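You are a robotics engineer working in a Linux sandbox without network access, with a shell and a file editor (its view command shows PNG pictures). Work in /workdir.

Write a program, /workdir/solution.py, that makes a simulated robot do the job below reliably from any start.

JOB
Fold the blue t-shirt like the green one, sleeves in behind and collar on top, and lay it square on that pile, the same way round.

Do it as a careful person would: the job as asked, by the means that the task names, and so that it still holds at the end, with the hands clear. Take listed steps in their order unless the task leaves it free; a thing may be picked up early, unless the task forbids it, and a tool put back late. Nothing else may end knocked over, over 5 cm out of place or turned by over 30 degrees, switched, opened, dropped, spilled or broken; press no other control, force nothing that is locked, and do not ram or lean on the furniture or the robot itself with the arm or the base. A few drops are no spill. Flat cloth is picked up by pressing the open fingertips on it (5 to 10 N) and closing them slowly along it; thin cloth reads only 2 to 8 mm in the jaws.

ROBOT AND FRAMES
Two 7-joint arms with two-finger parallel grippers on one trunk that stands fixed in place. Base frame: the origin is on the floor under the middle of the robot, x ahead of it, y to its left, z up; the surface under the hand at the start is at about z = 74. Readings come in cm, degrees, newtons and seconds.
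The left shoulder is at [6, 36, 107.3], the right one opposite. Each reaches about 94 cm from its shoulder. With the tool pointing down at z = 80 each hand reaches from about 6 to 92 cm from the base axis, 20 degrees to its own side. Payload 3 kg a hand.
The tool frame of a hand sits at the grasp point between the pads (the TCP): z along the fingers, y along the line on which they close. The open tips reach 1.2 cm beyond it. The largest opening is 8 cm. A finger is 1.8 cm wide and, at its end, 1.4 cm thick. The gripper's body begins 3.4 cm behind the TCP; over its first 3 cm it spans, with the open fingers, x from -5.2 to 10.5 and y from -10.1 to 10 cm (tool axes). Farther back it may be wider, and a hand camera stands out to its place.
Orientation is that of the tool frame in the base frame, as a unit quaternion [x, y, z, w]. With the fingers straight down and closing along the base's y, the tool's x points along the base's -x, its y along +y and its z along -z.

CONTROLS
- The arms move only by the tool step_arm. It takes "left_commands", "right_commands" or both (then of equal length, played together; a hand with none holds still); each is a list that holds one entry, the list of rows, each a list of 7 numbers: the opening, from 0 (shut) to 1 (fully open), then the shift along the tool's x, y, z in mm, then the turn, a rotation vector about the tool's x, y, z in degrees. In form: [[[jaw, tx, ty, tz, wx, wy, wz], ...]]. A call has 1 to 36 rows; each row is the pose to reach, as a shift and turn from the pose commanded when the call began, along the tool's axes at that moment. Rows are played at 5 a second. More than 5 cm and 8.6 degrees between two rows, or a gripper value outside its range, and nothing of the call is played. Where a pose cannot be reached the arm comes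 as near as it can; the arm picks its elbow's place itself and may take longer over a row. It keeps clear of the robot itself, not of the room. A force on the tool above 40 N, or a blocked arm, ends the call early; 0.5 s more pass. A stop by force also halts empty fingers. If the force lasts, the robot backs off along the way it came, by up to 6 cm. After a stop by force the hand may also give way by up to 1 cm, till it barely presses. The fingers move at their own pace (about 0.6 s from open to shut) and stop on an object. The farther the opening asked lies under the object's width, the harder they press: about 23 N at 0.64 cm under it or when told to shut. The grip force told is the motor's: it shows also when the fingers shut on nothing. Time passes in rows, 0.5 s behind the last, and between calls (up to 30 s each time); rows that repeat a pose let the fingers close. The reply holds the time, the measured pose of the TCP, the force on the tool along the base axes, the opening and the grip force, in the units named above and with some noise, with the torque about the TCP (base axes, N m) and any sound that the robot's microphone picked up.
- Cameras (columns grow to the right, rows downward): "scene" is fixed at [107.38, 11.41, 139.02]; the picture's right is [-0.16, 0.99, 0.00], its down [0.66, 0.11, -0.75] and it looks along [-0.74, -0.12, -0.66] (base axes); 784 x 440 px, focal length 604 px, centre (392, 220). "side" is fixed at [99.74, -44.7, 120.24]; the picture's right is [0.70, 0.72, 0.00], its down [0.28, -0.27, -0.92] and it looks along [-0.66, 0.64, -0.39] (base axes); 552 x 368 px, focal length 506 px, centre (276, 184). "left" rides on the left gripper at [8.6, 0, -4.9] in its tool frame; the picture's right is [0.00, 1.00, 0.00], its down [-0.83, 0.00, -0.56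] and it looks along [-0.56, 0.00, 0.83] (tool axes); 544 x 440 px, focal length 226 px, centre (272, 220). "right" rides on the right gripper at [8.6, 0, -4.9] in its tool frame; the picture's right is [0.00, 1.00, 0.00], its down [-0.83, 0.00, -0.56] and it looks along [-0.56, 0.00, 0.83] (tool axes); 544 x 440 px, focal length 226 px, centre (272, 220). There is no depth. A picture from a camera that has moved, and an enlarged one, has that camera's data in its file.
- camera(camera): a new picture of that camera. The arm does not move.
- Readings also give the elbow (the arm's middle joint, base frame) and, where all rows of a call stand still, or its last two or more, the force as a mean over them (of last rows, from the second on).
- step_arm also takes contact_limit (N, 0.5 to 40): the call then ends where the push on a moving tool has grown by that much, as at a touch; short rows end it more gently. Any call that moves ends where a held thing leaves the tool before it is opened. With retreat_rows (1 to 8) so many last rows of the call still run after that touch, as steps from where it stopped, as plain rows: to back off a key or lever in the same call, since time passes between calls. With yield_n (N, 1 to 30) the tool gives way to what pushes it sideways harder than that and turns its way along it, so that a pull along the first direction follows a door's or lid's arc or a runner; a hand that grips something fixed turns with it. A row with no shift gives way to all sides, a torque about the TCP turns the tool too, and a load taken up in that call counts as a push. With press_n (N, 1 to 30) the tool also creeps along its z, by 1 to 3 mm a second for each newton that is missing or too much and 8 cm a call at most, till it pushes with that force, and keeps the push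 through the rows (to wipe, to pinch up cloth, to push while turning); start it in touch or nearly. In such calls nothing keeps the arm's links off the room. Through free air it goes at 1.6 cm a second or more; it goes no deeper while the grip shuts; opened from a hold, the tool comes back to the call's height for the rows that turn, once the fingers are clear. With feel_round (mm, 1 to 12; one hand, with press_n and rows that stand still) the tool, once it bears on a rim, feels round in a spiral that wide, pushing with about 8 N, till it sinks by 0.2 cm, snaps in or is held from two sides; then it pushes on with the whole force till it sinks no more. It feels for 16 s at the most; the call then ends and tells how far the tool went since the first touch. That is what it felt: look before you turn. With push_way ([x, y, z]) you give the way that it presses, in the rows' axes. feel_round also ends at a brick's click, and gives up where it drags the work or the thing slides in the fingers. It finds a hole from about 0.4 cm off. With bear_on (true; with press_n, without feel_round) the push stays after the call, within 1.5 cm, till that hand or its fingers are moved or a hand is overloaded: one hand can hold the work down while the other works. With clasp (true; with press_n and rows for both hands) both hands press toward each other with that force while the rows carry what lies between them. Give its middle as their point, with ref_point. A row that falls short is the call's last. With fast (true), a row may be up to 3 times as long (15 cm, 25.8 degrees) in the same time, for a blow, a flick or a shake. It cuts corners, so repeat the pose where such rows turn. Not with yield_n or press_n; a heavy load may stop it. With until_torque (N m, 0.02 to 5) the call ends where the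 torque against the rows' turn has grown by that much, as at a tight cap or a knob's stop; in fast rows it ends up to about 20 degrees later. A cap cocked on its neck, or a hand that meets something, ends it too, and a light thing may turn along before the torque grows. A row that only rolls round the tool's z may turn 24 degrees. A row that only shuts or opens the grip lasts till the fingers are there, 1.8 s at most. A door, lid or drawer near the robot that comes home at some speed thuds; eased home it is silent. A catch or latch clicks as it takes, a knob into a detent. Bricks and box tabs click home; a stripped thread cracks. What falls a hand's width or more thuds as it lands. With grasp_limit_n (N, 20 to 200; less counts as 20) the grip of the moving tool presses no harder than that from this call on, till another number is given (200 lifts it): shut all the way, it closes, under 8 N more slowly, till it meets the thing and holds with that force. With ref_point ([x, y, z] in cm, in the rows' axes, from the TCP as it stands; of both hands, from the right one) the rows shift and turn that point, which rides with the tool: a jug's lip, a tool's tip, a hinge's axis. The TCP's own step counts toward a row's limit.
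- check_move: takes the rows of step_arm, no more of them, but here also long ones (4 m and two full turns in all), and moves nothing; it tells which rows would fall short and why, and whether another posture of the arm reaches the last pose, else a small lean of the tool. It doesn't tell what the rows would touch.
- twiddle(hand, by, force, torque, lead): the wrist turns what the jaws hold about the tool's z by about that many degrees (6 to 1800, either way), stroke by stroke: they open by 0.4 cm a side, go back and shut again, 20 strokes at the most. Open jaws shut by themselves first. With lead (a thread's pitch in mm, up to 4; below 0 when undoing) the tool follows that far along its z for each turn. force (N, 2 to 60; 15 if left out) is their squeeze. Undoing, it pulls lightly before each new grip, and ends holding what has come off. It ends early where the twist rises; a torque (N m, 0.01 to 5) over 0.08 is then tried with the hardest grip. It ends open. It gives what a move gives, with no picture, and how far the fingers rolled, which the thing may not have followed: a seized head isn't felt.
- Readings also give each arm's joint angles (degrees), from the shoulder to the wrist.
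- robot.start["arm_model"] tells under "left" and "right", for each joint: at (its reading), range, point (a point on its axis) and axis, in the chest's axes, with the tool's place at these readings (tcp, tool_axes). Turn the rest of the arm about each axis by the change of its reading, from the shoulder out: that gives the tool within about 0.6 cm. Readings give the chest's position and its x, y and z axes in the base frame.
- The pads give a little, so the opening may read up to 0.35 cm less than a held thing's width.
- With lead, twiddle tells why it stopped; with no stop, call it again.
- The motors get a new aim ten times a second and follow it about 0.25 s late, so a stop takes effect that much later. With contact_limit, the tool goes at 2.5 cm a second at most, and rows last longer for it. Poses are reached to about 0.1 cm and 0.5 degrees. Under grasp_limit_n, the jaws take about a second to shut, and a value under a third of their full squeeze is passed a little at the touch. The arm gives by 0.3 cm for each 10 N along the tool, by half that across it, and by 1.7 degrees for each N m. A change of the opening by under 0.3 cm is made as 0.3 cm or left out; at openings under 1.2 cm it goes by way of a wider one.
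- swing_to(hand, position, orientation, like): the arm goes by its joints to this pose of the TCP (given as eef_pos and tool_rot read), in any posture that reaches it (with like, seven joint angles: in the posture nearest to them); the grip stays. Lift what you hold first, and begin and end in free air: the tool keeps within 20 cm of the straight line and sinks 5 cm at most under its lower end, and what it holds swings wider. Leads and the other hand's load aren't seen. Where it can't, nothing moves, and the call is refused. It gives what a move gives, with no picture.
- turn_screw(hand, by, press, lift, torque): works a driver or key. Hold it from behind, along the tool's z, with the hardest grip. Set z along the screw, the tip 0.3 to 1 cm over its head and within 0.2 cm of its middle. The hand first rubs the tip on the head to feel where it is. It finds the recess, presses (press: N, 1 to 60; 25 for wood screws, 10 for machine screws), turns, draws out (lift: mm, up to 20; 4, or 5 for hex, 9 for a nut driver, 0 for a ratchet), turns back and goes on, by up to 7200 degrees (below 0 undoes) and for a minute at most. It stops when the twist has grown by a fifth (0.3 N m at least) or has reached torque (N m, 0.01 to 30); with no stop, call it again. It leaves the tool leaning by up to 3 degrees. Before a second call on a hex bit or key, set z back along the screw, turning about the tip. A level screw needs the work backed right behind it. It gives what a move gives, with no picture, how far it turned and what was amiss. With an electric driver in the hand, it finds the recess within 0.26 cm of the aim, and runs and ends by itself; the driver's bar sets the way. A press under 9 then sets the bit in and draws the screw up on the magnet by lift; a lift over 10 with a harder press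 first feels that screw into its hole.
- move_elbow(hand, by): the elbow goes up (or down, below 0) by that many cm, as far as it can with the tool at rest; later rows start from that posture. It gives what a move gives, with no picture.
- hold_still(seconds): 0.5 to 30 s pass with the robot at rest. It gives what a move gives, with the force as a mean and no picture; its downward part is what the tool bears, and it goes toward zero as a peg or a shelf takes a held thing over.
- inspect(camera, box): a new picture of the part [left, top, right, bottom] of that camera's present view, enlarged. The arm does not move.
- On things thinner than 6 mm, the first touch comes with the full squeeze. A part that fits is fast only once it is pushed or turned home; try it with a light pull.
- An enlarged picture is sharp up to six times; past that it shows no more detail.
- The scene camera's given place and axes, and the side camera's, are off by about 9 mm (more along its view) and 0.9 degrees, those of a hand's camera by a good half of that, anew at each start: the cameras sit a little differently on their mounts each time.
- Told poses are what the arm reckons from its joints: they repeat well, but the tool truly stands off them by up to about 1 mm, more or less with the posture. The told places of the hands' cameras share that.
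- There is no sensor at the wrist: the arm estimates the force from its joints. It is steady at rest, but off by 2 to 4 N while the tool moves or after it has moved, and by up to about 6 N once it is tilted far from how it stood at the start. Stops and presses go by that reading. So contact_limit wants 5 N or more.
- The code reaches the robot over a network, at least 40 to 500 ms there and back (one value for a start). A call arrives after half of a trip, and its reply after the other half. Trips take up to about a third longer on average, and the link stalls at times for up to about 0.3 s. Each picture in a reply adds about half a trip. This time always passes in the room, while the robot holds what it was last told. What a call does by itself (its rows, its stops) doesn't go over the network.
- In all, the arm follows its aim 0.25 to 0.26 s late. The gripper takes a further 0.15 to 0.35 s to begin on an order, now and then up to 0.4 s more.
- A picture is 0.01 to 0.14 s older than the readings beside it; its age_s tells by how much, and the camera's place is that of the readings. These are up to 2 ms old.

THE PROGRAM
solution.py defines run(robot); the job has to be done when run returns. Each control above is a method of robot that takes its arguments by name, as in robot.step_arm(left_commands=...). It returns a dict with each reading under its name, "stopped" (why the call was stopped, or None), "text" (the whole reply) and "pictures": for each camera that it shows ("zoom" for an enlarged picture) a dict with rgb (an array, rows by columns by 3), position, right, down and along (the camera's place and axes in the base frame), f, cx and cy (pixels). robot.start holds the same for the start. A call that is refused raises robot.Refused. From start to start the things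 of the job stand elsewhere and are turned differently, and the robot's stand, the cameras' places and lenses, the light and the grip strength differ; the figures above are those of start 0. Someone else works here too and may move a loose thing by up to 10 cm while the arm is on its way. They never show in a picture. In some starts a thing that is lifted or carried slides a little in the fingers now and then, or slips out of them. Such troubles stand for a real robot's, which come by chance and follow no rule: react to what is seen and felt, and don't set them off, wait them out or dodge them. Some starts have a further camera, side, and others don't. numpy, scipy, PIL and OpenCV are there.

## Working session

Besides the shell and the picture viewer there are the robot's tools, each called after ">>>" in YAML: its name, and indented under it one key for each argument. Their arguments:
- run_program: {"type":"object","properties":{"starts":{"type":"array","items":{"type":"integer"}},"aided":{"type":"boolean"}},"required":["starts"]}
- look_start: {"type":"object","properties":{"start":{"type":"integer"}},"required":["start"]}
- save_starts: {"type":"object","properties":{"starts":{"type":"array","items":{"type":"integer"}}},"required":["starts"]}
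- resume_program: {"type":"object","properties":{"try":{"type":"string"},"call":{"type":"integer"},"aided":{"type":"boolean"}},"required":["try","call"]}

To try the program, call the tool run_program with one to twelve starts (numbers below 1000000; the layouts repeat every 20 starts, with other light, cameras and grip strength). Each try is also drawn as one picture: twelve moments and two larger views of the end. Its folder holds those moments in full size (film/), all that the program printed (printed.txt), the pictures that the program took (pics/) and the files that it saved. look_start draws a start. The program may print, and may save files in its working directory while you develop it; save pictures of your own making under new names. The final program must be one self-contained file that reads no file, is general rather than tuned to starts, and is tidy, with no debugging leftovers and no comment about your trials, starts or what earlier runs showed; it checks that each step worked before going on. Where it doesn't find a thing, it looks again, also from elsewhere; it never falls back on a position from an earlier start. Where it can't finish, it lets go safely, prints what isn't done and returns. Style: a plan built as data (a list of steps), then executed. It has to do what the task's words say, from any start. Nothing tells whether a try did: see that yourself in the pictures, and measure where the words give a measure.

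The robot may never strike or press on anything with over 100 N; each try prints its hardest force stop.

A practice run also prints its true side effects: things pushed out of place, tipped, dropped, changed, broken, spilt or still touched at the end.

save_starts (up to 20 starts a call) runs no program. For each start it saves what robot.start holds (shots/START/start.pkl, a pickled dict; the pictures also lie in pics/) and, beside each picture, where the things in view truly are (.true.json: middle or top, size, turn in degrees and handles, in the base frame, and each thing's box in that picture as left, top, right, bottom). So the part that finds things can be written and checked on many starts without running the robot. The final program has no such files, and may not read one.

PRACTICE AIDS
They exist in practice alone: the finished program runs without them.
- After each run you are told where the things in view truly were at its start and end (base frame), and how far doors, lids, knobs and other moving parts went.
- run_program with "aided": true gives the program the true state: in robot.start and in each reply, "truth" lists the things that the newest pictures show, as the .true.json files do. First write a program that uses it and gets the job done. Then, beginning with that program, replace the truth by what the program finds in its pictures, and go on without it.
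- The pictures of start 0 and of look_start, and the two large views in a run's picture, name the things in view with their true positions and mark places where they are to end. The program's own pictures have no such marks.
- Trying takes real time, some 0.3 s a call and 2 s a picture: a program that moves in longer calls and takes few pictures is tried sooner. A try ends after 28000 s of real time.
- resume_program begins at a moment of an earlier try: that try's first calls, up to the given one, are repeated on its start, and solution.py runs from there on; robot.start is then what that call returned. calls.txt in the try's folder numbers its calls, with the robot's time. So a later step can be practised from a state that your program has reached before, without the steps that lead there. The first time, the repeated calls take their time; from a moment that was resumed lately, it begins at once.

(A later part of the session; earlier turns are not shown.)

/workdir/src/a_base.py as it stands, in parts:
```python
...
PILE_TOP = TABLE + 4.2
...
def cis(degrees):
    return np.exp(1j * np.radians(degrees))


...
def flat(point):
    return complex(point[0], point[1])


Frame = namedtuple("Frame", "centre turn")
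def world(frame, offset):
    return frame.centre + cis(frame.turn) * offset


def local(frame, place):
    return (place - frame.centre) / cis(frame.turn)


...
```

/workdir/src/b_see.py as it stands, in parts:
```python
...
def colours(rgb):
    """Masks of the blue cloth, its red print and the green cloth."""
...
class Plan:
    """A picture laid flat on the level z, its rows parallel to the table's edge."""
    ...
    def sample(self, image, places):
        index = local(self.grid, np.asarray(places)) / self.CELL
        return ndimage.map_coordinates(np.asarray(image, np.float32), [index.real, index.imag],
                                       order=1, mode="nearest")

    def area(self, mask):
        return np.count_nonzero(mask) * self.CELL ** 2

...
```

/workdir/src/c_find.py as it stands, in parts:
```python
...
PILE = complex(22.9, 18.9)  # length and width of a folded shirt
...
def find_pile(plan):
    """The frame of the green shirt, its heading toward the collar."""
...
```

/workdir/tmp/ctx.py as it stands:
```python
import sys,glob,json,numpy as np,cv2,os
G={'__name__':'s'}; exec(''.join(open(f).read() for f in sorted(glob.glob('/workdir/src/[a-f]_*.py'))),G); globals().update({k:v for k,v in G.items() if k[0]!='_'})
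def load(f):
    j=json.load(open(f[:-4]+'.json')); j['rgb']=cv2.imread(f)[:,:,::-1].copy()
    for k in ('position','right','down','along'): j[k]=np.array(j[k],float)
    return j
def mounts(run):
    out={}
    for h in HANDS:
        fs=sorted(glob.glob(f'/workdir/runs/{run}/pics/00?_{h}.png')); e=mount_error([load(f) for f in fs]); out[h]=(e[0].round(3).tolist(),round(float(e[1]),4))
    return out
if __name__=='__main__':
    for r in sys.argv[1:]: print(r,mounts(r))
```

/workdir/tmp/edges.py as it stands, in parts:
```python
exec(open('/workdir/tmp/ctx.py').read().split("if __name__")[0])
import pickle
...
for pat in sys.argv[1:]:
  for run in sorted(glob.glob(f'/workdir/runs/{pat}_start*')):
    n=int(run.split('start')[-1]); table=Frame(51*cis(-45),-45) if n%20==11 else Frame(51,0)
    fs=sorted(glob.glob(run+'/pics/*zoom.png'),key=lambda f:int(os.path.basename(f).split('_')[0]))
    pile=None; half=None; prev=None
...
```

View /workdir/tmp/v.jpg

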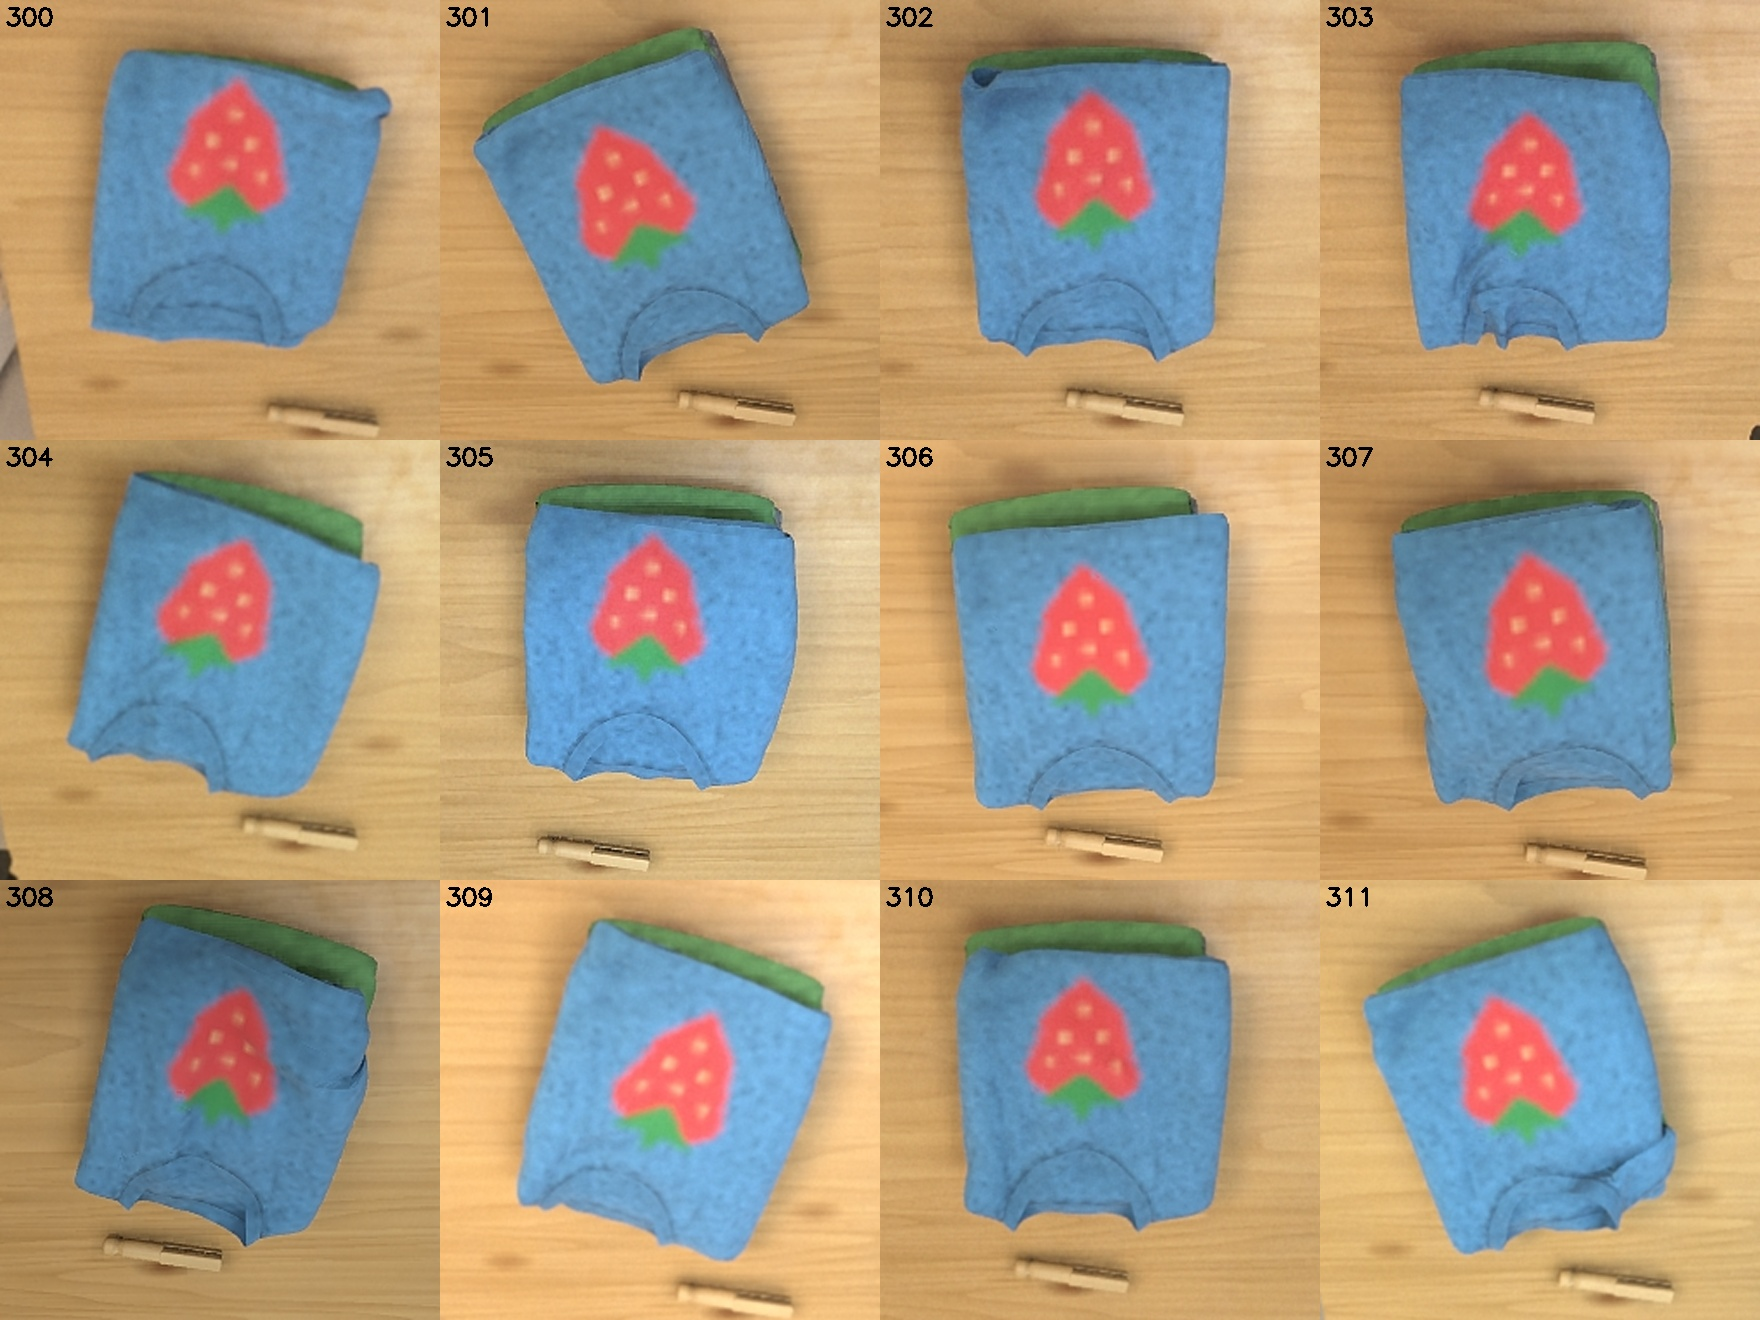

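View /workdir/runs/046_start311/film.png

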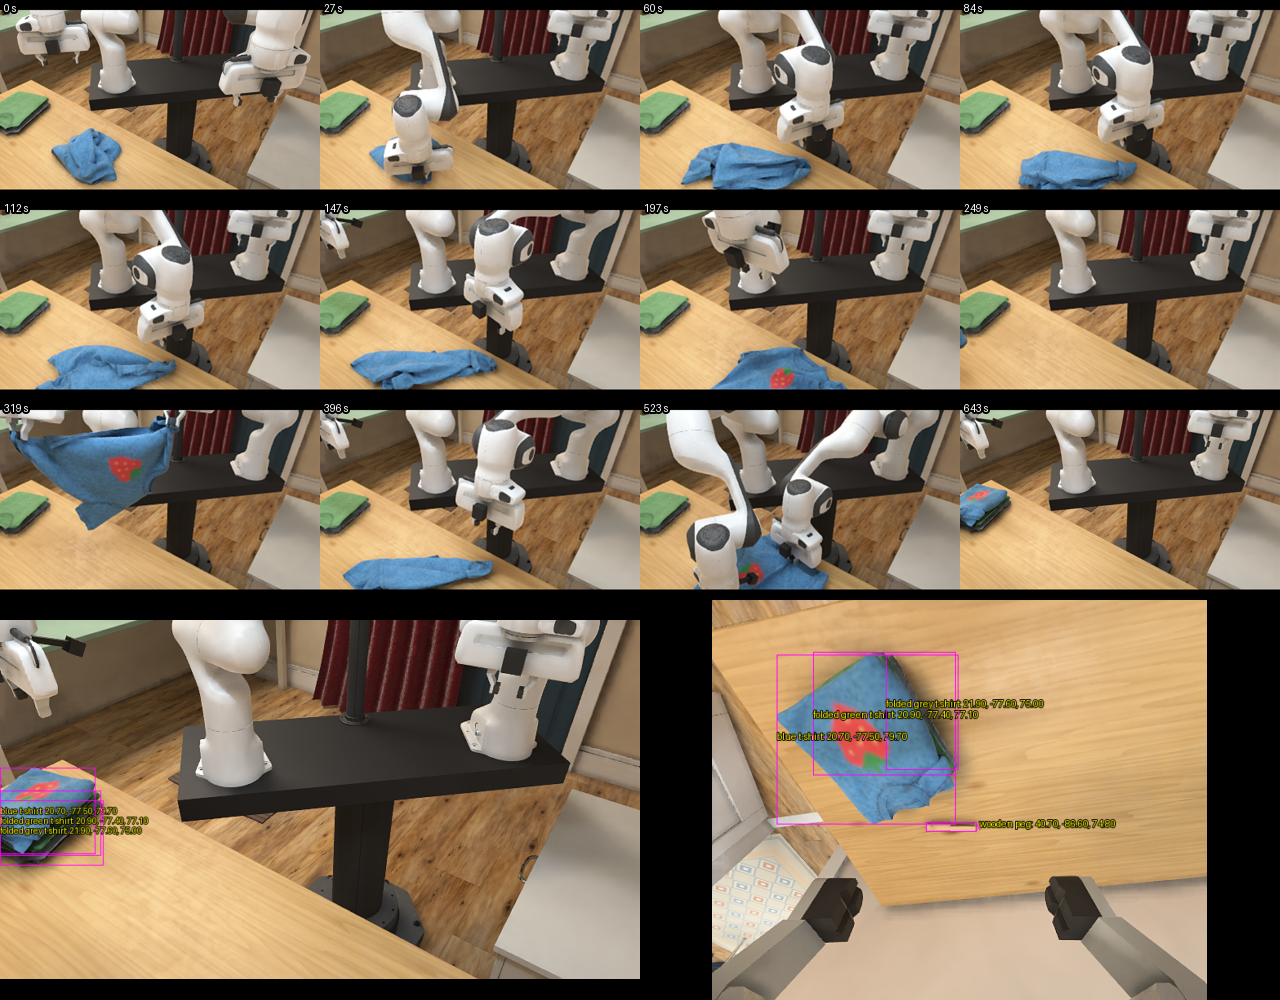

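```bash
cd /workdir && cat > tmp/plans.py <<'EOF'
exec(open('/workdir/tmp/ctx.py').read().split("if __name__")[0])
ims=[]
for pat in sys.argv[1:]:
  for run in sorted(glob.glob(f'/workdir/runs/{pat}_start*')):
    n=int(run.split('start')[-1]); table=Frame(51*cis(-45),-45) if n%20==11 else Frame(51,0)
    fs=sorted(glob.glob(run+'/pics/*zoom.png'),key=lambda f:int(os.path.basename(f).split('_')[0]))
    pile=None; prev=None; seq=''
    for f in fs:
        p=load(f); z=PILE_TOP
        d=p['along']+p['right']*(p['rgb'].shape[1]/2-p['cx'])/p['f']+p['down']*(p['rgb'].shape[0]/2-p['cy'])/p['f']
        c=flat(p['position']+d*(z-p['position'][2])/d[2]); m=colours(p['rgb'][::4,::4])
        if pile is not None and prev=='pile':
            Plan.CELL=0.2; pl=Plan(p,table,pile.centre,PILE_TOP+1.5,(20,22))
            if pl.sample(pl.shirt,[pile.centre])[0]>0.5 and pl.area(pl.print)>25 and pl.area(pl.shirt)<480:
                Plan.CELL=0.07; q=Plan(p,Frame(0,pile.turn),pile.centre,PILE_TOP+1.5,(15.4,15.4)); im=np.ascontiguousarray(q.rgb[:,:,::-1])
                px=lambda w:(int((local(q.grid,w)/q.CELL).imag),int((local(q.grid,w)/q.CELL).real))
                for grow,col in ((0,(0,255,255)),(5,(0,0,255)),(-5,(0,0,255))):
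                    a,b=(PILE.real+grow)/2,(PILE.imag+grow)/2; cv2.rectangle(im,px(world(pile,complex(a,b))),px(world(pile,complex(-a,-b))),col,1)
                cv2.putText(im,str(n),(5,22),0,0.7,(0,0,0),2); ims.append(im); Plan.CELL=0.2
        prev=None
        if m['green'].mean()>0.03:
            q=find_pile(Plan(p,table,c,PILE_TOP-0.2,(24,26)))
            if q is not None and abs(q.centre-c)<14: pile=q; prev='pile'
while len(ims)%4: ims.append(ims[0]*0)
cv2.imwrite('/workdir/tmp/v.jpg',np.vstack([np.hstack(ims[i:i+4]) for i in range(0,len(ims),4)]))
EOF
python3 tmp/plans.py 046
```

```text
(no output)
```

View /workdir/tmp/v.jpg

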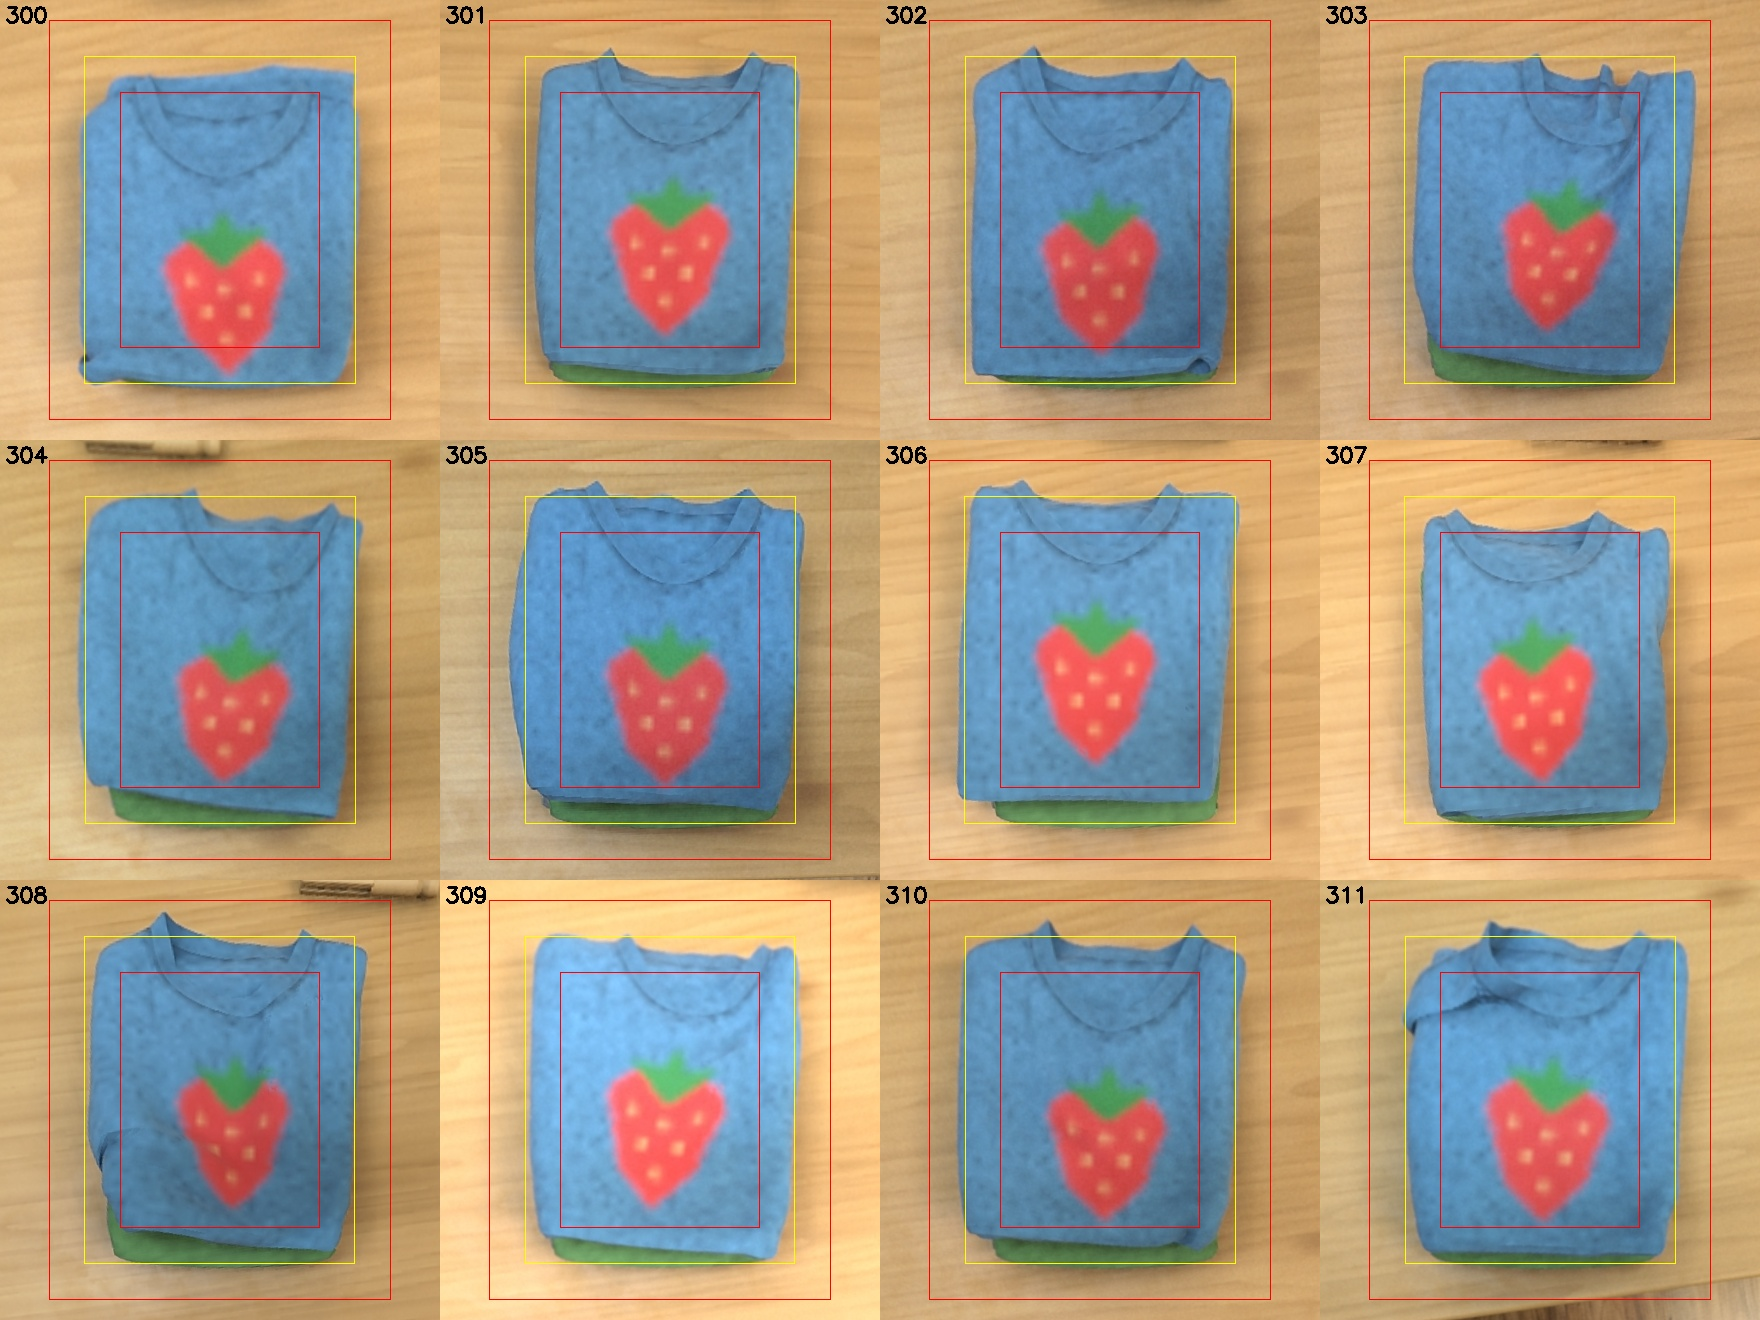

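```bash
cd /workdir && wc -l src/*.py && cat src/f_fold.py
```

```text
  250 src/a_base.py
   98 src/b_see.py
   83 src/c_find.py
  180 src/c_model.py
  453 src/d_unfold.py
  313 src/f_fold.py
 1377 total


# ---------------------------------------------------------------- folding

HALF = 21.2  # from the hem to the cross fold
TUCK = 8.4  # from the shirt's middle to the line at which a side is turned under
TUCK_GRIPS = {"left": -9.35, "right": 6.95}  # where the hands hold that line, from its middle toward the collar

# A push to the pile's left. On the way the pile turns by bend; halfway it is turned by swerve on top of that.
Push = namedtuple("Push", "length bend swerve")


def pushed(start, push, share=1.0):
    """Where a pile comes to by a share of a push."""
    shares = share * np.r_[np.linspace(0.05, 0.95, 10), 1]
    turns = start.turn + push.bend * shares + 4 * push.swerve * shares * (1 - shares)
    return Frame(start.centre + 1j * push.length * share * cis(turns[:-1]).mean(), turns[-1])


def gentle(push):
    """Whether the pile follows the fingertips round the push's curves."""
    return abs(push.bend) + 4 * abs(push.swerve) <= 2.201 * abs(push.length)


def pushing_pose(pile, side, gap=0.0, z=TABLE + 1.7):
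    """The open fingertips beside the pile, ready to push it to its left (side 1) or its right (side -1)."""
    lean = 20 if side > 0 else 27
    touch = PILE.imag / 2 + 0.9 * np.cos(np.radians(lean)) + 1.2 * np.sin(np.radians(lean))
    return at(world(pile, -1j * side * (touch + gap)), z), tool(pile.turn + 90, lean, pile.turn + 90 * side)


def working_push(job):
    """A short push after which both hands reach across the pile, and the right one well round it."""
    options = []
    for length in range(46):
        bend = np.clip(job.table.turn - 10 - job.pile.turn, -2.2 * length, 2.2 * length)
        for push in filter(gentle, (Push(length, bend, swerve) for swerve in (0, 5, 10, 15))):
            frame = pushed(job.pile, push)
            corner = at(world(frame, complex(TUCK_GRIPS["left"], -TUCK)), PILE_TOP + 3)
            if spare_reach("left", corner, tool(frame.turn, 30)) > 0 and local(job.table, frame.centre).real > 11:
                stretch = max(2.5 - spare_reach("right", *pushing_pose(frame, -1)), 0)
                options.append((length + push.swerve / 2 + 3 * stretch, push))
    if not options:
        raise Failed("the pile cannot be brought within reach of both hands")
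    return min(options)[1]


def tuck_ways(job, frame, across, z, lean, apart=0):
    """Poses of both hands on a line along a folded shirt.

    To keep the arms clear of each other, the nearer hand leans back, and each leans out to its side by apart.
    """
    near = 1 if job.bench.alongside else (1 + cis(frame.turn).real) / 2
    rots = {"left": tool(frame.turn, lean * near), "right": tool(frame.turn + 180, lean * (1 - near))}
    tilt = {hand: tool(0, apart, job.table.turn - 90 * SIDE[hand]) * tool(0).inv() for hand in HANDS}
    return {hand: way(hand, world(frame, complex(TUCK_GRIPS[hand], across)), z, tilt[hand] * rots[hand])
            for hand in HANDS}


def parking_place(job):
    """Where the shirt, folded in half, waits beside the place that the pile will be brought to."""
    table = job.table
    y = local(table, pushed(job.pile, working_push(job)).centre).imag
    if job.bench.alongside:
        return Frame(world(table, complex(TUCK + 5.6, y + 24)), table.turn - 90)
    for depth in (14.5, 13, 11.5):
        park = Frame(world(table, complex(depth, y + 32)), table.turn + job.collar)
        pose = tuck_ways(job, park, -TUCK, TABLE + TOUCH, 0)["left"]
        if job.is_clear(pose.point, pose.rot) and distance("left", flat(pose.point)) < 75:
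            break
    return park


def fold_in_half(job):
    """Lift the spread shirt by its middle and lay it down collar up, the lower half beneath."""
    rig, bench, body, park = job.rig, job.bench, job.shirt, parking_place(job)
    fold = Frame(world(park, -PILE.real / 2), park.turn)
    spots = {hand: Grip(flat(pose.point), pose.rot, 0.22)
             for hand, pose in cross_ways(bench, body, HALF, TABLE + TOUCH).items()}
    approach(job, spots)
    take(job, spots)
    lift = [cross_ways(bench, body, HALF, TABLE + 30)] + [cross_ways(bench, fold, 20, TABLE + 28)] * 3
    rig.move(together(lift), step=3)
    rig.require_hold(*HANDS)
    lay = [cross_ways(bench, fold, along, TABLE + height) for along, height in ((20, 22), (2, 3.5), (0, 2.7))]
    rig.move(together(lay), step=2.5)
    release(job, HANDS, jaw=0.4)
    job.shirt = park


def see_half(job):
    plan = job.look(job.beside(job.shirt.centre, 6 if job.collar else 0), TABLE + 0.7, (22, 30))
    fold = find_half(plan, job.shirt.turn)
    if fold is None:
        raise Failed("the shirt is not folded in half neatly")
    job.shirt = Frame(world(fold, PILE.real / 2), fold.turn)


def push_pile(job, push):
    """Slide the pile with the open fingertips of the right hand against its side."""
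    rig, start = job.rig, job.pile

    def pose(share, gap, height=1.7):
        point, rot = pushing_pose(pushed(start, push, share), np.sign(push.length), gap, TABLE + height)
        rot = within_reach("right", point, rot, 0.5)
        return Way(point + 4.7 * abs(rot.apply([0, 1, 0])[2]) * UP, rot, 1.0)

    shares = np.linspace(0, 1, 5 + int(abs(push.length) / 4))
    rig.swing("right", pose(0, 3.5, 18), outward=0)
    rig.move({"right": [pose(0, 3.5, 10)]})
    rig.move({"right": [pose(0, 3.5)]}, step=1.2, contact_limit=10)
    rig.move({"right": [pose(0, 1.2)] + [pose(share, 0) for share in shares]}, step=1.5)
    rig.move({"right": [pose(1, 3, 2.2), pose(1, 4, 18)]})
    job.pile = pushed(start, push)


def fetch_pile(job):
    """Bring the pile to where both hands reach over it."""
    job.locate_pile(job.pile.centre)
    push = working_push(job)
    if push.length >= 3:
        job.home = job.home or job.pile
        push_pile(job, push)


def see_both(job):
    see_half(job)
    job.locate_pile(job.pile.centre)
    if working_push(job).length >= 3:
        raise Failed("the pile is not within reach of both hands")


def take_tuck_line(job):
    """Pinch the half-folded shirt through all its layers along the line at which its right side turns under."""
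    rig, shirt = job.rig, job.shirt
    far = "left" if job.needs_turning else "right"
    near = OTHER[far]
    above = tuck_ways(job, shirt, -TUCK, TABLE + 14, 25)
    job.rest(near)
    if not job.bench.alongside:
        rig.swing(far, Way(np.array([68, above[far].point[1] + SIDE[far] * 12, TABLE + 26]), tool(-170 * SIDE[far])))
    else:
        rig.swing(far, above[far]._replace(point=above[far].point + 12 * UP))
    behind = job.beside(flat(above[near].point), -9 + 12j * SIDE[near])
    rig.swing(near, way(near, behind, TABLE + 26, above[near].rot))
    rig.move({far: [above[far]]})
    for lean in (25, 31, 37):
        low = tuck_ways(job, shirt, -TUCK, TABLE + TOUCH, lean)
        if rig.can_follow(together([tuck_ways(job, shirt, -TUCK, TABLE + 9, lean), low])):
            break
    least = {"left": 0.25, "right": 0.52}  # next to the cross fold, the upper layers carry the lower ones
    take(job, {hand: Grip(flat(pose.point), pose.rot, least[hand]) for hand, pose in low.items()},
         opening=0.66, force=8.8, hover=0.7)


def lay_on_pile(job):
    """Lift the shirt by its right side and lay it on the pile to and fro, so that both sides end beneath it."""
    rig, shirt = job.rig, job.shirt
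    allowance = complex(0.2 if job.needs_turning else 0.9, 0.8)  # the cloth is drawn after the hands as it settles
    pile = Frame(world(job.pile, allowance), job.pile.turn - 2.5)
    take_tuck_line(job)
    start, end = world(shirt, -1j * TUCK), world(pile, -4.3j)
    frames = [Frame(start + (end - start) * share, shirt.turn + (pile.turn - shirt.turn) * share)
              for share in np.linspace(0, 1, 9)]
    for high, low, apart in ((35, 30, 0), (35, 30, 14), (45, 30, 14), (55, 40, 14), (55, 40, 0), (65, 45, 0)):
        carry = [tuck_ways(job, shirt, -TUCK + 3, TABLE + 22, low)]
        carry += [tuck_ways(job, frame, 0, PILE_TOP + 35, high, apart) for frame in frames]
        lay = [tuck_ways(job, pile, across, PILE_TOP + height, high if height > 20 else low, apart * (height > 15))
               for across, height in ((-4.3, 31), (12.7, 17), (2.5, 12), (-5.2, 5.5), (-7.5, 3.8))]
        if rig.can_follow(together(carry + lay)):
            break
    rig.move(together(carry), step=3)
    rig.call("hold_still", seconds=2.5)
    rig.require_hold(*HANDS)
    rig.move(together(lay), step=2)
    slip_off = tuck_ways(job, pile, -8.7, PILE_TOP + 3.8, low)
    rig.move({hand: [Way(jaw=0.2), pose._replace(jaw=0.4)] for hand, pose in slip_off.items()}, step=0.5)
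    release(job, HANDS, jaw=0.4)
    rig.move({"left": [way("left", world(pile, -22 + 20j), TABLE + 26, tool(pile.turn, 25))]})


def see_neat(job):
    faults = fold_faults(job.look(job.beside(job.pile.centre, 3), PILE_TOP + 1.5, (20, 22)), job.pile)
    if faults:
        raise Failed("the shirt does not lie neatly on the pile: " + ", ".join(faults))


def return_pile(job):
    """Slide the pile back to where it stood."""
    def miss(values):
        push = Push(*values)
        end = pushed(job.pile, push)
        sharp = max(abs(push.bend) + 4 * abs(push.swerve) - 3 * abs(push.length), 0)
        return (abs(end.centre - job.home.centre) ** 2 + (wrap(end.turn - job.home.turn) / 6) ** 2
                + (push.swerve / 6) ** 2 + sharp ** 2)

    if job.home is not None:
        guess = [local(job.pile, job.home.centre).imag, 0, 0]
        push = Push(*optimize.minimize(miss, guess, method="Powell").x)
        if abs(push.length) > 1.5:
            push_pile(job, push)


def see_home(job):
    """Check that the pile is back, by the shirt that now tops it."""
    plan = job.look(job.pile.centre, PILE_TOP + 1.5, (24, 26))
    if plan.area(plan.shirt) < 250:
        raise Failed("the folded shirt is not to be seen")
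    job.pile = fit_box(plan.places[plan.shirt], job.pile.turn).frame
    if job.home and (abs(job.pile.centre - job.home.centre) > 3.8 or abs(job.pile.turn - job.home.turn) > 20):
        raise Failed("the pile is not back in its place")


# ---------------------------------------------------------------- setbacks

def let_go(job):
    """Lay down on the table whatever the hands hold, and take them clear."""
    rig = job.rig
    nearer_first = sorted(HANDS, key=lambda hand: local(job.table, flat(rig.point(hand))).real)
    keeper = next((hand for hand in nearer_first[::-1] if rig.holds(hand)), None)
    for hand in nearer_first:
        if hand != keeper:
            point, rot = rig.aim[hand]
            aside = way(hand, flat(point) - 6 + 8j * SIDE[hand], max(point[2] + 4, TABLE + 20), rot)
            with suppress(Failed):
                rig.move({hand: [Way(jaw=0.6), Way(point + 4 * UP), aside]})
            job.rest(hand)
    if keeper is not None:
        with suppress(Failed):
            lay_in_line(job, keeper)
        release(job, [keeper])
        job.rest(keeper)


def clear_pile(job):
    """Take the blue shirt off the pile, if it lies there, and put the pile back."""
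    top = outline_points(job.pile, PILE - 5 - 5j)
    for _ in range(2):
        plan = job.look(job.pile.centre, PILE_TOP + 1, (24, 26))
        depth = plan.sample(plan.depth_in(plan.shirt), top)
        if depth.max() < 0.5:
            break
        place = top[np.argmax(np.minimum(depth, 3) + 0.05 * local(job.pile, top).real)]
        spots = {"right": Grip(place, radial("right", place, PILE_TOP + TOUCH).rot)}
        approach(job, spots)
        take(job, spots, PILE_TOP, hover=2.0)
        let_go(job)
    job.locate_pile(job.pile.centre)
    return_pile(job)
    job.home = None


# ---------------------------------------------------------------- the plan

# Each step is checked in a picture. After a failure the work goes on with the first of the
# step's retreats that can still begin; each is used once before the shirt is drawn out anew.
Step = namedtuple("Step", "name action check retreats")

STEPS = [
    Step("look over the table", survey, see_shirt, [survey]),
    Step("draw the shirt out by two opposite corners", draw_out, see_corners, [draw_out]),
    Step("lay it out by its shoulders", lay_by_shoulders, see_hem, [lay_by_shoulders, draw_out]),
    Step("lay it out by its hem with the print up", lay_by_hem, see_body, [lay_by_shoulders, draw_out]),
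    Step("fold it in half", fold_in_half, see_half, [fold_in_half, lay_by_shoulders, draw_out]),
    Step("bring the pile within reach of both hands", fetch_pile, see_both, [fetch_pile, draw_out]),
    Step("lay the shirt on the pile with the sleeves behind", lay_on_pile, see_neat, [lay_on_pile, draw_out]),
    Step("put the pile back", return_pile, see_home, [return_pile]),
]
ACTIONS = [step.action for step in STEPS]
SETBACKS = 18
LAST_RESTART = 2200  # seconds on the robot's clock


def retreat(job, failed, used):
    """The index of the step to go on with after a failure, or None."""
    for action in failed.retreats:
        index = ACTIONS.index(action)
        if action is draw_out:
            if job.rig.state["clock"] > LAST_RESTART:
                return None
            used.clear()
            clear_pile(job)
            see_shirt(job)
            return index
        if action not in used and job.lead is None:
            with suppress(Failed):
                if action not in (survey, return_pile):
                    STEPS[index - 1].check(job)
                used.add(action)
                return index
    return None


def run(robot):
    job, index, used, setbacks = Job(robot), 0, set(), 0
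    while index is not None and index < len(STEPS):
        step = STEPS[index]
        try:
            step.action(job)
            step.check(job)
            index += 1
        except Failed as failure:
            setbacks, index = setbacks + 1, None
            with suppress(Failed):
                let_go(job)
                if setbacks <= SETBACKS:
                    index = retreat(job, step, used)
            if index is None:
                print(f"Not done: {step.name} ({failure}).")
                with suppress(Failed):
                    return_pile(job)
    with suppress(Failed):
        job.rest("right")
```

```bash
cd /workdir && cat tmp/edges.py && cat tmp/plans.py && cat tmp/ed.py && ls
```

```text
exec(open('/workdir/tmp/ctx.py').read().split("if __name__")[0])
import pickle
out=[]
for pat in sys.argv[1:]:
  for run in sorted(glob.glob(f'/workdir/runs/{pat}_start*')):
    n=int(run.split('start')[-1]); table=Frame(51*cis(-45),-45) if n%20==11 else Frame(51,0)
    fs=sorted(glob.glob(run+'/pics/*zoom.png'),key=lambda f:int(os.path.basename(f).split('_')[0]))
    pile=None; half=None; prev=None
    for f in fs:
        p=load(f); z=PILE_TOP
        d=p['along']+p['right']*(p['rgb'].shape[1]/2-p['cx'])/p['f']+p['down']*(p['rgb'].shape[0]/2-p['cy'])/p['f']
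        c=flat(p['position']+d*(z-p['position'][2])/d[2])
        m=colours(p['rgb'][::4,::4])
        if pile is not None and prev=='pile':
            pl=Plan(p,table,pile.centre,PILE_TOP+1.5,(20,22))
            if pl.sample(pl.shirt,[pile.centre])[0]>0.5 and pl.area(pl.print)>25 and pl.area(pl.shirt)<480:
                places=pl.places[pl.shirt]; box=fit_box(places,pile.turn); o=local(pile,places)
                e=np.r_[np.percentile(o.real,[.1,99.9]),np.percentile(o.imag,[.1,99.9])]-np.array([-PILE.real,PILE.real,-PILE.imag,PILE.imag])/2
                print(os.path.basename(run),'half',half,'pile',np.round(pile.centre,1),pile.turn,'fold,collar,right,left',e.round(1),'turn %.1f'%(box.frame.turn-pile.turn),'box',np.round(local(pile,box.frame.centre),1),'%.1fx%.1f'%(box.length,box.width),'print %.1f'%local(box.frame,pl.places[pl.print]).imag.mean(),'pleat %.1f'%pleats(pl,box),fold_faults(pl,pile)); out.append(np.r_[e,box.frame.turn-pile.turn])
        prev=None
        if m['green'].mean()>0.03:
            q=find_pile(Plan(p,table,c,PILE_TOP-0.2,(24,26)))
            if q is not None and abs(q.centre-c)<14: pile=q; prev='pile'
        if prev is None and m['print'].sum()>20:
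            pl=Plan(p,table,c,TABLE+.7,(26,32))
            if 600<pl.area(pl.shirt)<1000:
                hs=[t for t in (0,-180,-135) if find_half(pl,t) is not None]
                if hs: half=hs[0]
out=np.array(out); print('mean',out.mean(0).round(2),'sd',out.std(0).round(2),len(out))
exec(open('/workdir/tmp/ctx.py').read().split("if __name__")[0])
ims=[]
for pat in sys.argv[1:]:
  for run in sorted(glob.glob(f'/workdir/runs/{pat}_start*')):
    n=int(run.split('start')[-1]); table=Frame(51*cis(-45),-45) if n%20==11 else Frame(51,0)
    fs=sorted(glob.glob(run+'/pics/*zoom.png'),key=lambda f:int(os.path.basename(f).split('_')[0]))
    pile=None; prev=None; seq=''
    for f in fs:
        p=load(f); z=PILE_TOP
        d=p['along']+p['right']*(p['rgb'].shape[1]/2-p['cx'])/p['f']+p['down']*(p['rgb'].shape[0]/2-p['cy'])/p['f']
        c=flat(p['position']+d*(z-p['position'][2])/d[2]); m=colours(p['rgb'][::4,::4])
        if pile is not None and prev=='pile':
            Plan.CELL=0.2; pl=Plan(p,table,pile.centre,PILE_TOP+1.5,(20,22))
            if pl.sample(pl.shirt,[pile.centre])[0]>0.5 and pl.area(pl.print)>25 and pl.area(pl.shirt)<480:
                Plan.CELL=0.07; q=Plan(p,Frame(0,pile.turn),pile.centre,PILE_TOP+1.5,(15.4,15.4)); im=np.ascontiguousarray(q.rgb[:,:,::-1])
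                px=lambda w:(int((local(q.grid,w)/q.CELL).imag),int((local(q.grid,w)/q.CELL).real))
                for grow,col in ((0,(0,255,255)),(5,(0,0,255)),(-5,(0,0,255))):
                    a,b=(PILE.real+grow)/2,(PILE.imag+grow)/2; cv2.rectangle(im,px(world(pile,complex(a,b))),px(world(pile,complex(-a,-b))),col,1)
                cv2.putText(im,str(n),(5,22),0,0.7,(0,0,0),2); ims.append(im); Plan.CELL=0.2
        prev=None
        if m['green'].mean()>0.03:
            q=find_pile(Plan(p,table,c,PILE_TOP-0.2,(24,26)))
            if q is not None and abs(q.centre-c)<14: pile=q; prev='pile'
while len(ims)%4: ims.append(ims[0]*0)
cv2.imwrite('/workdir/tmp/v.jpg',np.vstack([np.hstack(ims[i:i+4]) for i in range(0,len(ims),4)]))
def sub(f,a,b):
    f='/workdir/src/'+f; s=open(f).read(); assert s.count(a)==1,(f,a,s.count(a)); open(f,'w').write(s.replace(a,b))
clean_034.py
clean_036.py
clean_046.py
dev
pics
runs
shots
solution.py
src
src_031
src_033
src_034
src_036
src_042
src_045
src_046
start0
tmp
```

```bash
cd /workdir && cat src/c_find.py && cat src/b_see.py
```

```text
# ---------------------------------------------------------------- finding things

PILE = complex(22.9, 18.9)  # length and width of a folded shirt


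def outline_points(frame, size, spacing=1.0):
    along, across = np.meshgrid(np.arange(-0.5, 0.501, spacing / size.real) * size.real,
                                np.arange(-0.5, 0.501, spacing / size.imag) * size.imag)
    return world(frame, (along + 1j * across).ravel())


def find_pile(plan):
    """The frame of the green shirt, its heading toward the collar."""
    green = largest(plan.masks["green"], 5)
    if not 280 < plan.area(green) < 430:
        return None
    box = fit_box(plan.places[green], plan.table.turn)
    if box.width > box.length:
        box = fit_box(plan.places[green], box.frame.turn - np.copysign(90, box.frame.turn - plan.table.turn))
    if abs(box.length - 20.4) > 2 or abs(box.width - 17.2) > 1.5:
        return None
    lines = cv2.morphologyEx(cv2.GaussianBlur(plan.rgb[..., 1], (0, 0), 1.2), cv2.MORPH_BLACKHAT, np.ones((11, 11)))
    ribbing = [plan.sample(lines, outline_points(Frame(world(box.frame, end), box.frame.turn), 6 + 10j, 0.2)).mean()
               for end in (5.5, -5.5)]
    frame = box.frame if ribbing[0] > 0.7 * ribbing[1] else Frame(box.frame.centre, wrap(box.frame.turn + 180))
    return Frame(world(frame, PILE.real / 2 - box.length / 2), frame.turn)


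def find_table(plan):
    """The frame on the table's near edge, where that is nearest to the robot, pointing across the table."""
    bright = np.log(cv2.GaussianBlur(plan.rgb[..., 1].astype(np.float32), (0, 0), 1.0) + 5)
    valid = np.pad((plan.seen & ~plan.shirt)[1:-1, 1:-1], 1)
    distances, options = np.arange(42, 65, 0.2), []
    for turn in range(-60, 61):
        places = (distances[:, None] + 1j * np.arange(-70, 70, 0.5)) * cis(turn)
        levels, shown = plan.sample(bright, places), plan.sample(valid, places) > 0.99
        drops, shown = ndimage.uniform_filter1d(levels[4:] - levels[:-4], 7), shown[4:] & shown[:-4]
        options += [(np.percentile(drop[seen], 30), Frame(edge * cis(turn), turn))
                    for edge, drop, seen in zip(distances[2:], drops, shown) if seen.sum() > 70]
    strength, table = max(options, key=lambda option: option[0], default=(0, None))
    return table if strength > 0.04 else None


def find_others(plan):
    """Places on the table that are taken by something other than the shirts."""
    red, _, blue = np.moveaxis(cv2.GaussianBlur(plan.rgb, (0, 0), 1.5).astype(np.float32) + 4, -1, 0)
    warmth = (red - blue) / (red + blue)
    cloth = ndimage.binary_dilation(plan.masks["blue"] | plan.masks["green"] | plan.shirt, iterations=12)
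    region = plan.seen & ~cloth & (plan.from_edge > 2)
    warmth /= np.median(warmth[region])
    labels, count = ndimage.label(ndimage.binary_opening(region & (warmth < 0.62), np.ones((7, 7))))
    contrast = cv2.morphologyEx(warmth, cv2.MORPH_GRADIENT, np.ones((7, 7)))
    other = np.zeros_like(region)
    for blob in (labels == index + 1 for index in range(count)):
        rim = ndimage.binary_dilation(blob) & ~blob & region
        glare = not rim.any() or np.median(contrast[rim]) < 0.2 or np.percentile(red[blob], 3) > 250
        if not glare:
            other |= blob
    return plan.places[::4, ::4][ndimage.binary_dilation(other, iterations=8)[::4, ::4]]


def outline(plan, centre, toward, spread):
    """The straight piece of the shirt's outline that lies from centre toward a heading.

    Returns a frame on it that points outward, and how far the outline strays from it.
    """
    frame, across, steps = Frame(centre, toward), np.linspace(-spread, spread, 25), np.arange(0, 40, 0.1)
    inside = plan.sample(plan.shirt, world(frame, steps + 1j * across[:, None])) > 0.5
    reach = steps[np.argmin(inside, axis=1)]
    slope = stats.theilslopes(reach, across)[0]
    offset = np.median(reach - slope * across)
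    stray = np.percentile(abs(reach - slope * across - offset), 90)
    return Frame(world(frame, offset), wrap(toward - np.degrees(np.arctan(slope)))), stray


def sharpest_corner(plan, hand, avoid):
    """The most pointed place of the shirt's outline, if possible within the hand's reach and not one to avoid."""
    cost = cv2.GaussianBlur(plan.shirt.astype(np.float32), (0, 0), 4 / plan.CELL)
    cost += 2 * (plan.from_edge < 3) + (distance(hand, plan.places) > PINCH_REACH + 3)
    for place in avoid:
        cost += abs(plan.places - place) < 10
    return plan.places[plan.shirt][cost[plan.shirt].argmin()]

# ---------------------------------------------------------------- pictures

def project(picture, points):
    offset = points - np.asarray(picture["position"])
    depth = np.maximum(offset @ picture["along"], 1e-3)
    return np.stack([picture["cx"] + picture["f"] * (offset @ picture["right"]) / depth,
                     picture["cy"] + picture["f"] * (offset @ picture["down"]) / depth], -1)


def mount_error(pictures):
    """Shift and roll of a hand's camera on its mount, from where it shows the open finger pads."""
    bright = np.max([cv2.GaussianBlur(p["rgb"].max(2).astype(np.float32), (0, 0), 0.8) for p in pictures], 0)
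    corners = []
    for left in (70, 304):
        window = cv2.resize(bright[250:400, left:left + 170], None, fx=4, fy=4, interpolation=cv2.INTER_CUBIC)
        smooth = cv2.blur(window, (81, 81))
        seed = np.unravel_index(smooth.argmin(), smooth.shape)
        dark = window < 0.67 * smooth[seed] + 0.33 * np.percentile(window, 75)
        labels = ndimage.label(cv2.morphologyEx(dark.astype(np.uint8), cv2.MORPH_OPEN, np.ones((9, 9))))[0]
        rows, columns = np.nonzero(labels == labels[seed])
        columns = columns[rows < rows.min() + 180]
        corners.append((left + (columns.max() + 1 if left < 272 else columns.min()) / 4, 250 + rows.min() / 4))
    (u0, v0), (u1, v1) = corners
    depth = 226 * 8 / max(u1 - u0, 1)
    shift = np.array([-((u0 + u1) / 2 - 272) * depth / 226,
                      3.22 - ((v0 + v1) / 2 - 220) * (depth - 0.5) / 226, 9.85 - depth])
    roll = (v0 - v1) / max(u1 - u0, 1)
    if np.linalg.norm(shift) > 2 or abs(roll) > 0.04:
        return None
    return shift + [roll * 3.22, 0, 0], roll


def colours(rgb):
    """Masks of the blue cloth, its red print and the green cloth."""
    red, green, blue = np.moveaxis(cv2.GaussianBlur(rgb, (0, 0), 0.7).astype(np.float32) + 4, -1, 0)
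    near_blue = ndimage.binary_dilation(blue > 1.4 * red, iterations=2)
    return dict(blue=near_blue & (blue > 1.12 * red) & (blue > 0.93 * green),
                print=(red > 1.45 * green) & (blue > 0.87 * green) & (red > 90),
                green=(green > 1.04 * red) & (green > 1.2 * blue))


def largest(mask, opening=3):
    """The largest blob of a mask with its holes filled."""
    mask = cv2.morphologyEx(mask.astype(np.uint8), cv2.MORPH_OPEN, np.ones((opening, opening)))
    labels, count = ndimage.label(mask)
    if not count:
        return mask > 0
    return ndimage.binary_fill_holes(labels == np.bincount(labels.ravel())[1:].argmax() + 1)


class Plan:
    """A picture laid flat on the level z, its rows parallel to the table's edge."""
    CELL = 0.2

    def __init__(self, picture, table, centre, z, half):
        self.table = table
        self.grid = Frame(centre + complex(*half) * cis(table.turn), table.turn + 180)
        rows, columns = np.indices([round(2 * h / self.CELL) for h in half])
        self.places = world(self.grid, self.CELL * (rows + 1j * columns))
        self.from_edge = local(table, self.places).real
        points = np.stack([self.places.real, self.places.imag, np.full(rows.shape, z)], -1)
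        pixels = project(picture, points).astype(np.float32) - 0.5
        self.rgb = cv2.remap(picture["rgb"], pixels[..., 0], pixels[..., 1], cv2.INTER_LINEAR)
        across, down = np.moveaxis((pixels - [picture["cx"], picture["cy"]]) / picture["f"], -1, 0)
        fingers = (down > 0.21) & (abs(across) > 0.28)
        self.seen = ndimage.binary_erosion(self.rgb.any(2) & ~fingers, iterations=6, border_value=1)
        self.masks = colours(self.rgb)
        cloth = self.masks["blue"] | ndimage.binary_opening(self.masks["print"], iterations=2)
        blend = ndimage.binary_closing(cloth, iterations=3) & ndimage.binary_dilation(self.masks["print"], iterations=4)
        self.shirt = largest(cloth | blend)
        self.print = self.masks["print"] & self.shirt

    def sample(self, image, places):
        index = local(self.grid, np.asarray(places)) / self.CELL
        return ndimage.map_coordinates(np.asarray(image, np.float32), [index.real, index.imag],
                                       order=1, mode="nearest")

    def area(self, mask):
        return np.count_nonzero(mask) * self.CELL ** 2

    def depth_in(self, mask):
        """Distance of each cell from the mask's outline, above 0 inside."""
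        return (ndimage.distance_transform_edt(mask) - ndimage.distance_transform_edt(~mask)) * self.CELL


Box = namedtuple("Box", "frame length width")


def fit_box(places, turn):
    """The rectangle round a blob, its length within 45 degrees of the heading turn."""
    corners = heading(np.mean((places - places.mean()) ** 4)) / 4
    turn += wrap(corners + 45 - turn, 90)
    spots = places / cis(turn)
    along, across = np.percentile([spots.real, spots.imag], [3, 97], axis=1).T
    return Box(Frame(complex(along.mean(), across.mean()) * cis(turn), turn),
               np.ptp(along) / 0.94, np.ptp(across) / 0.94)
```

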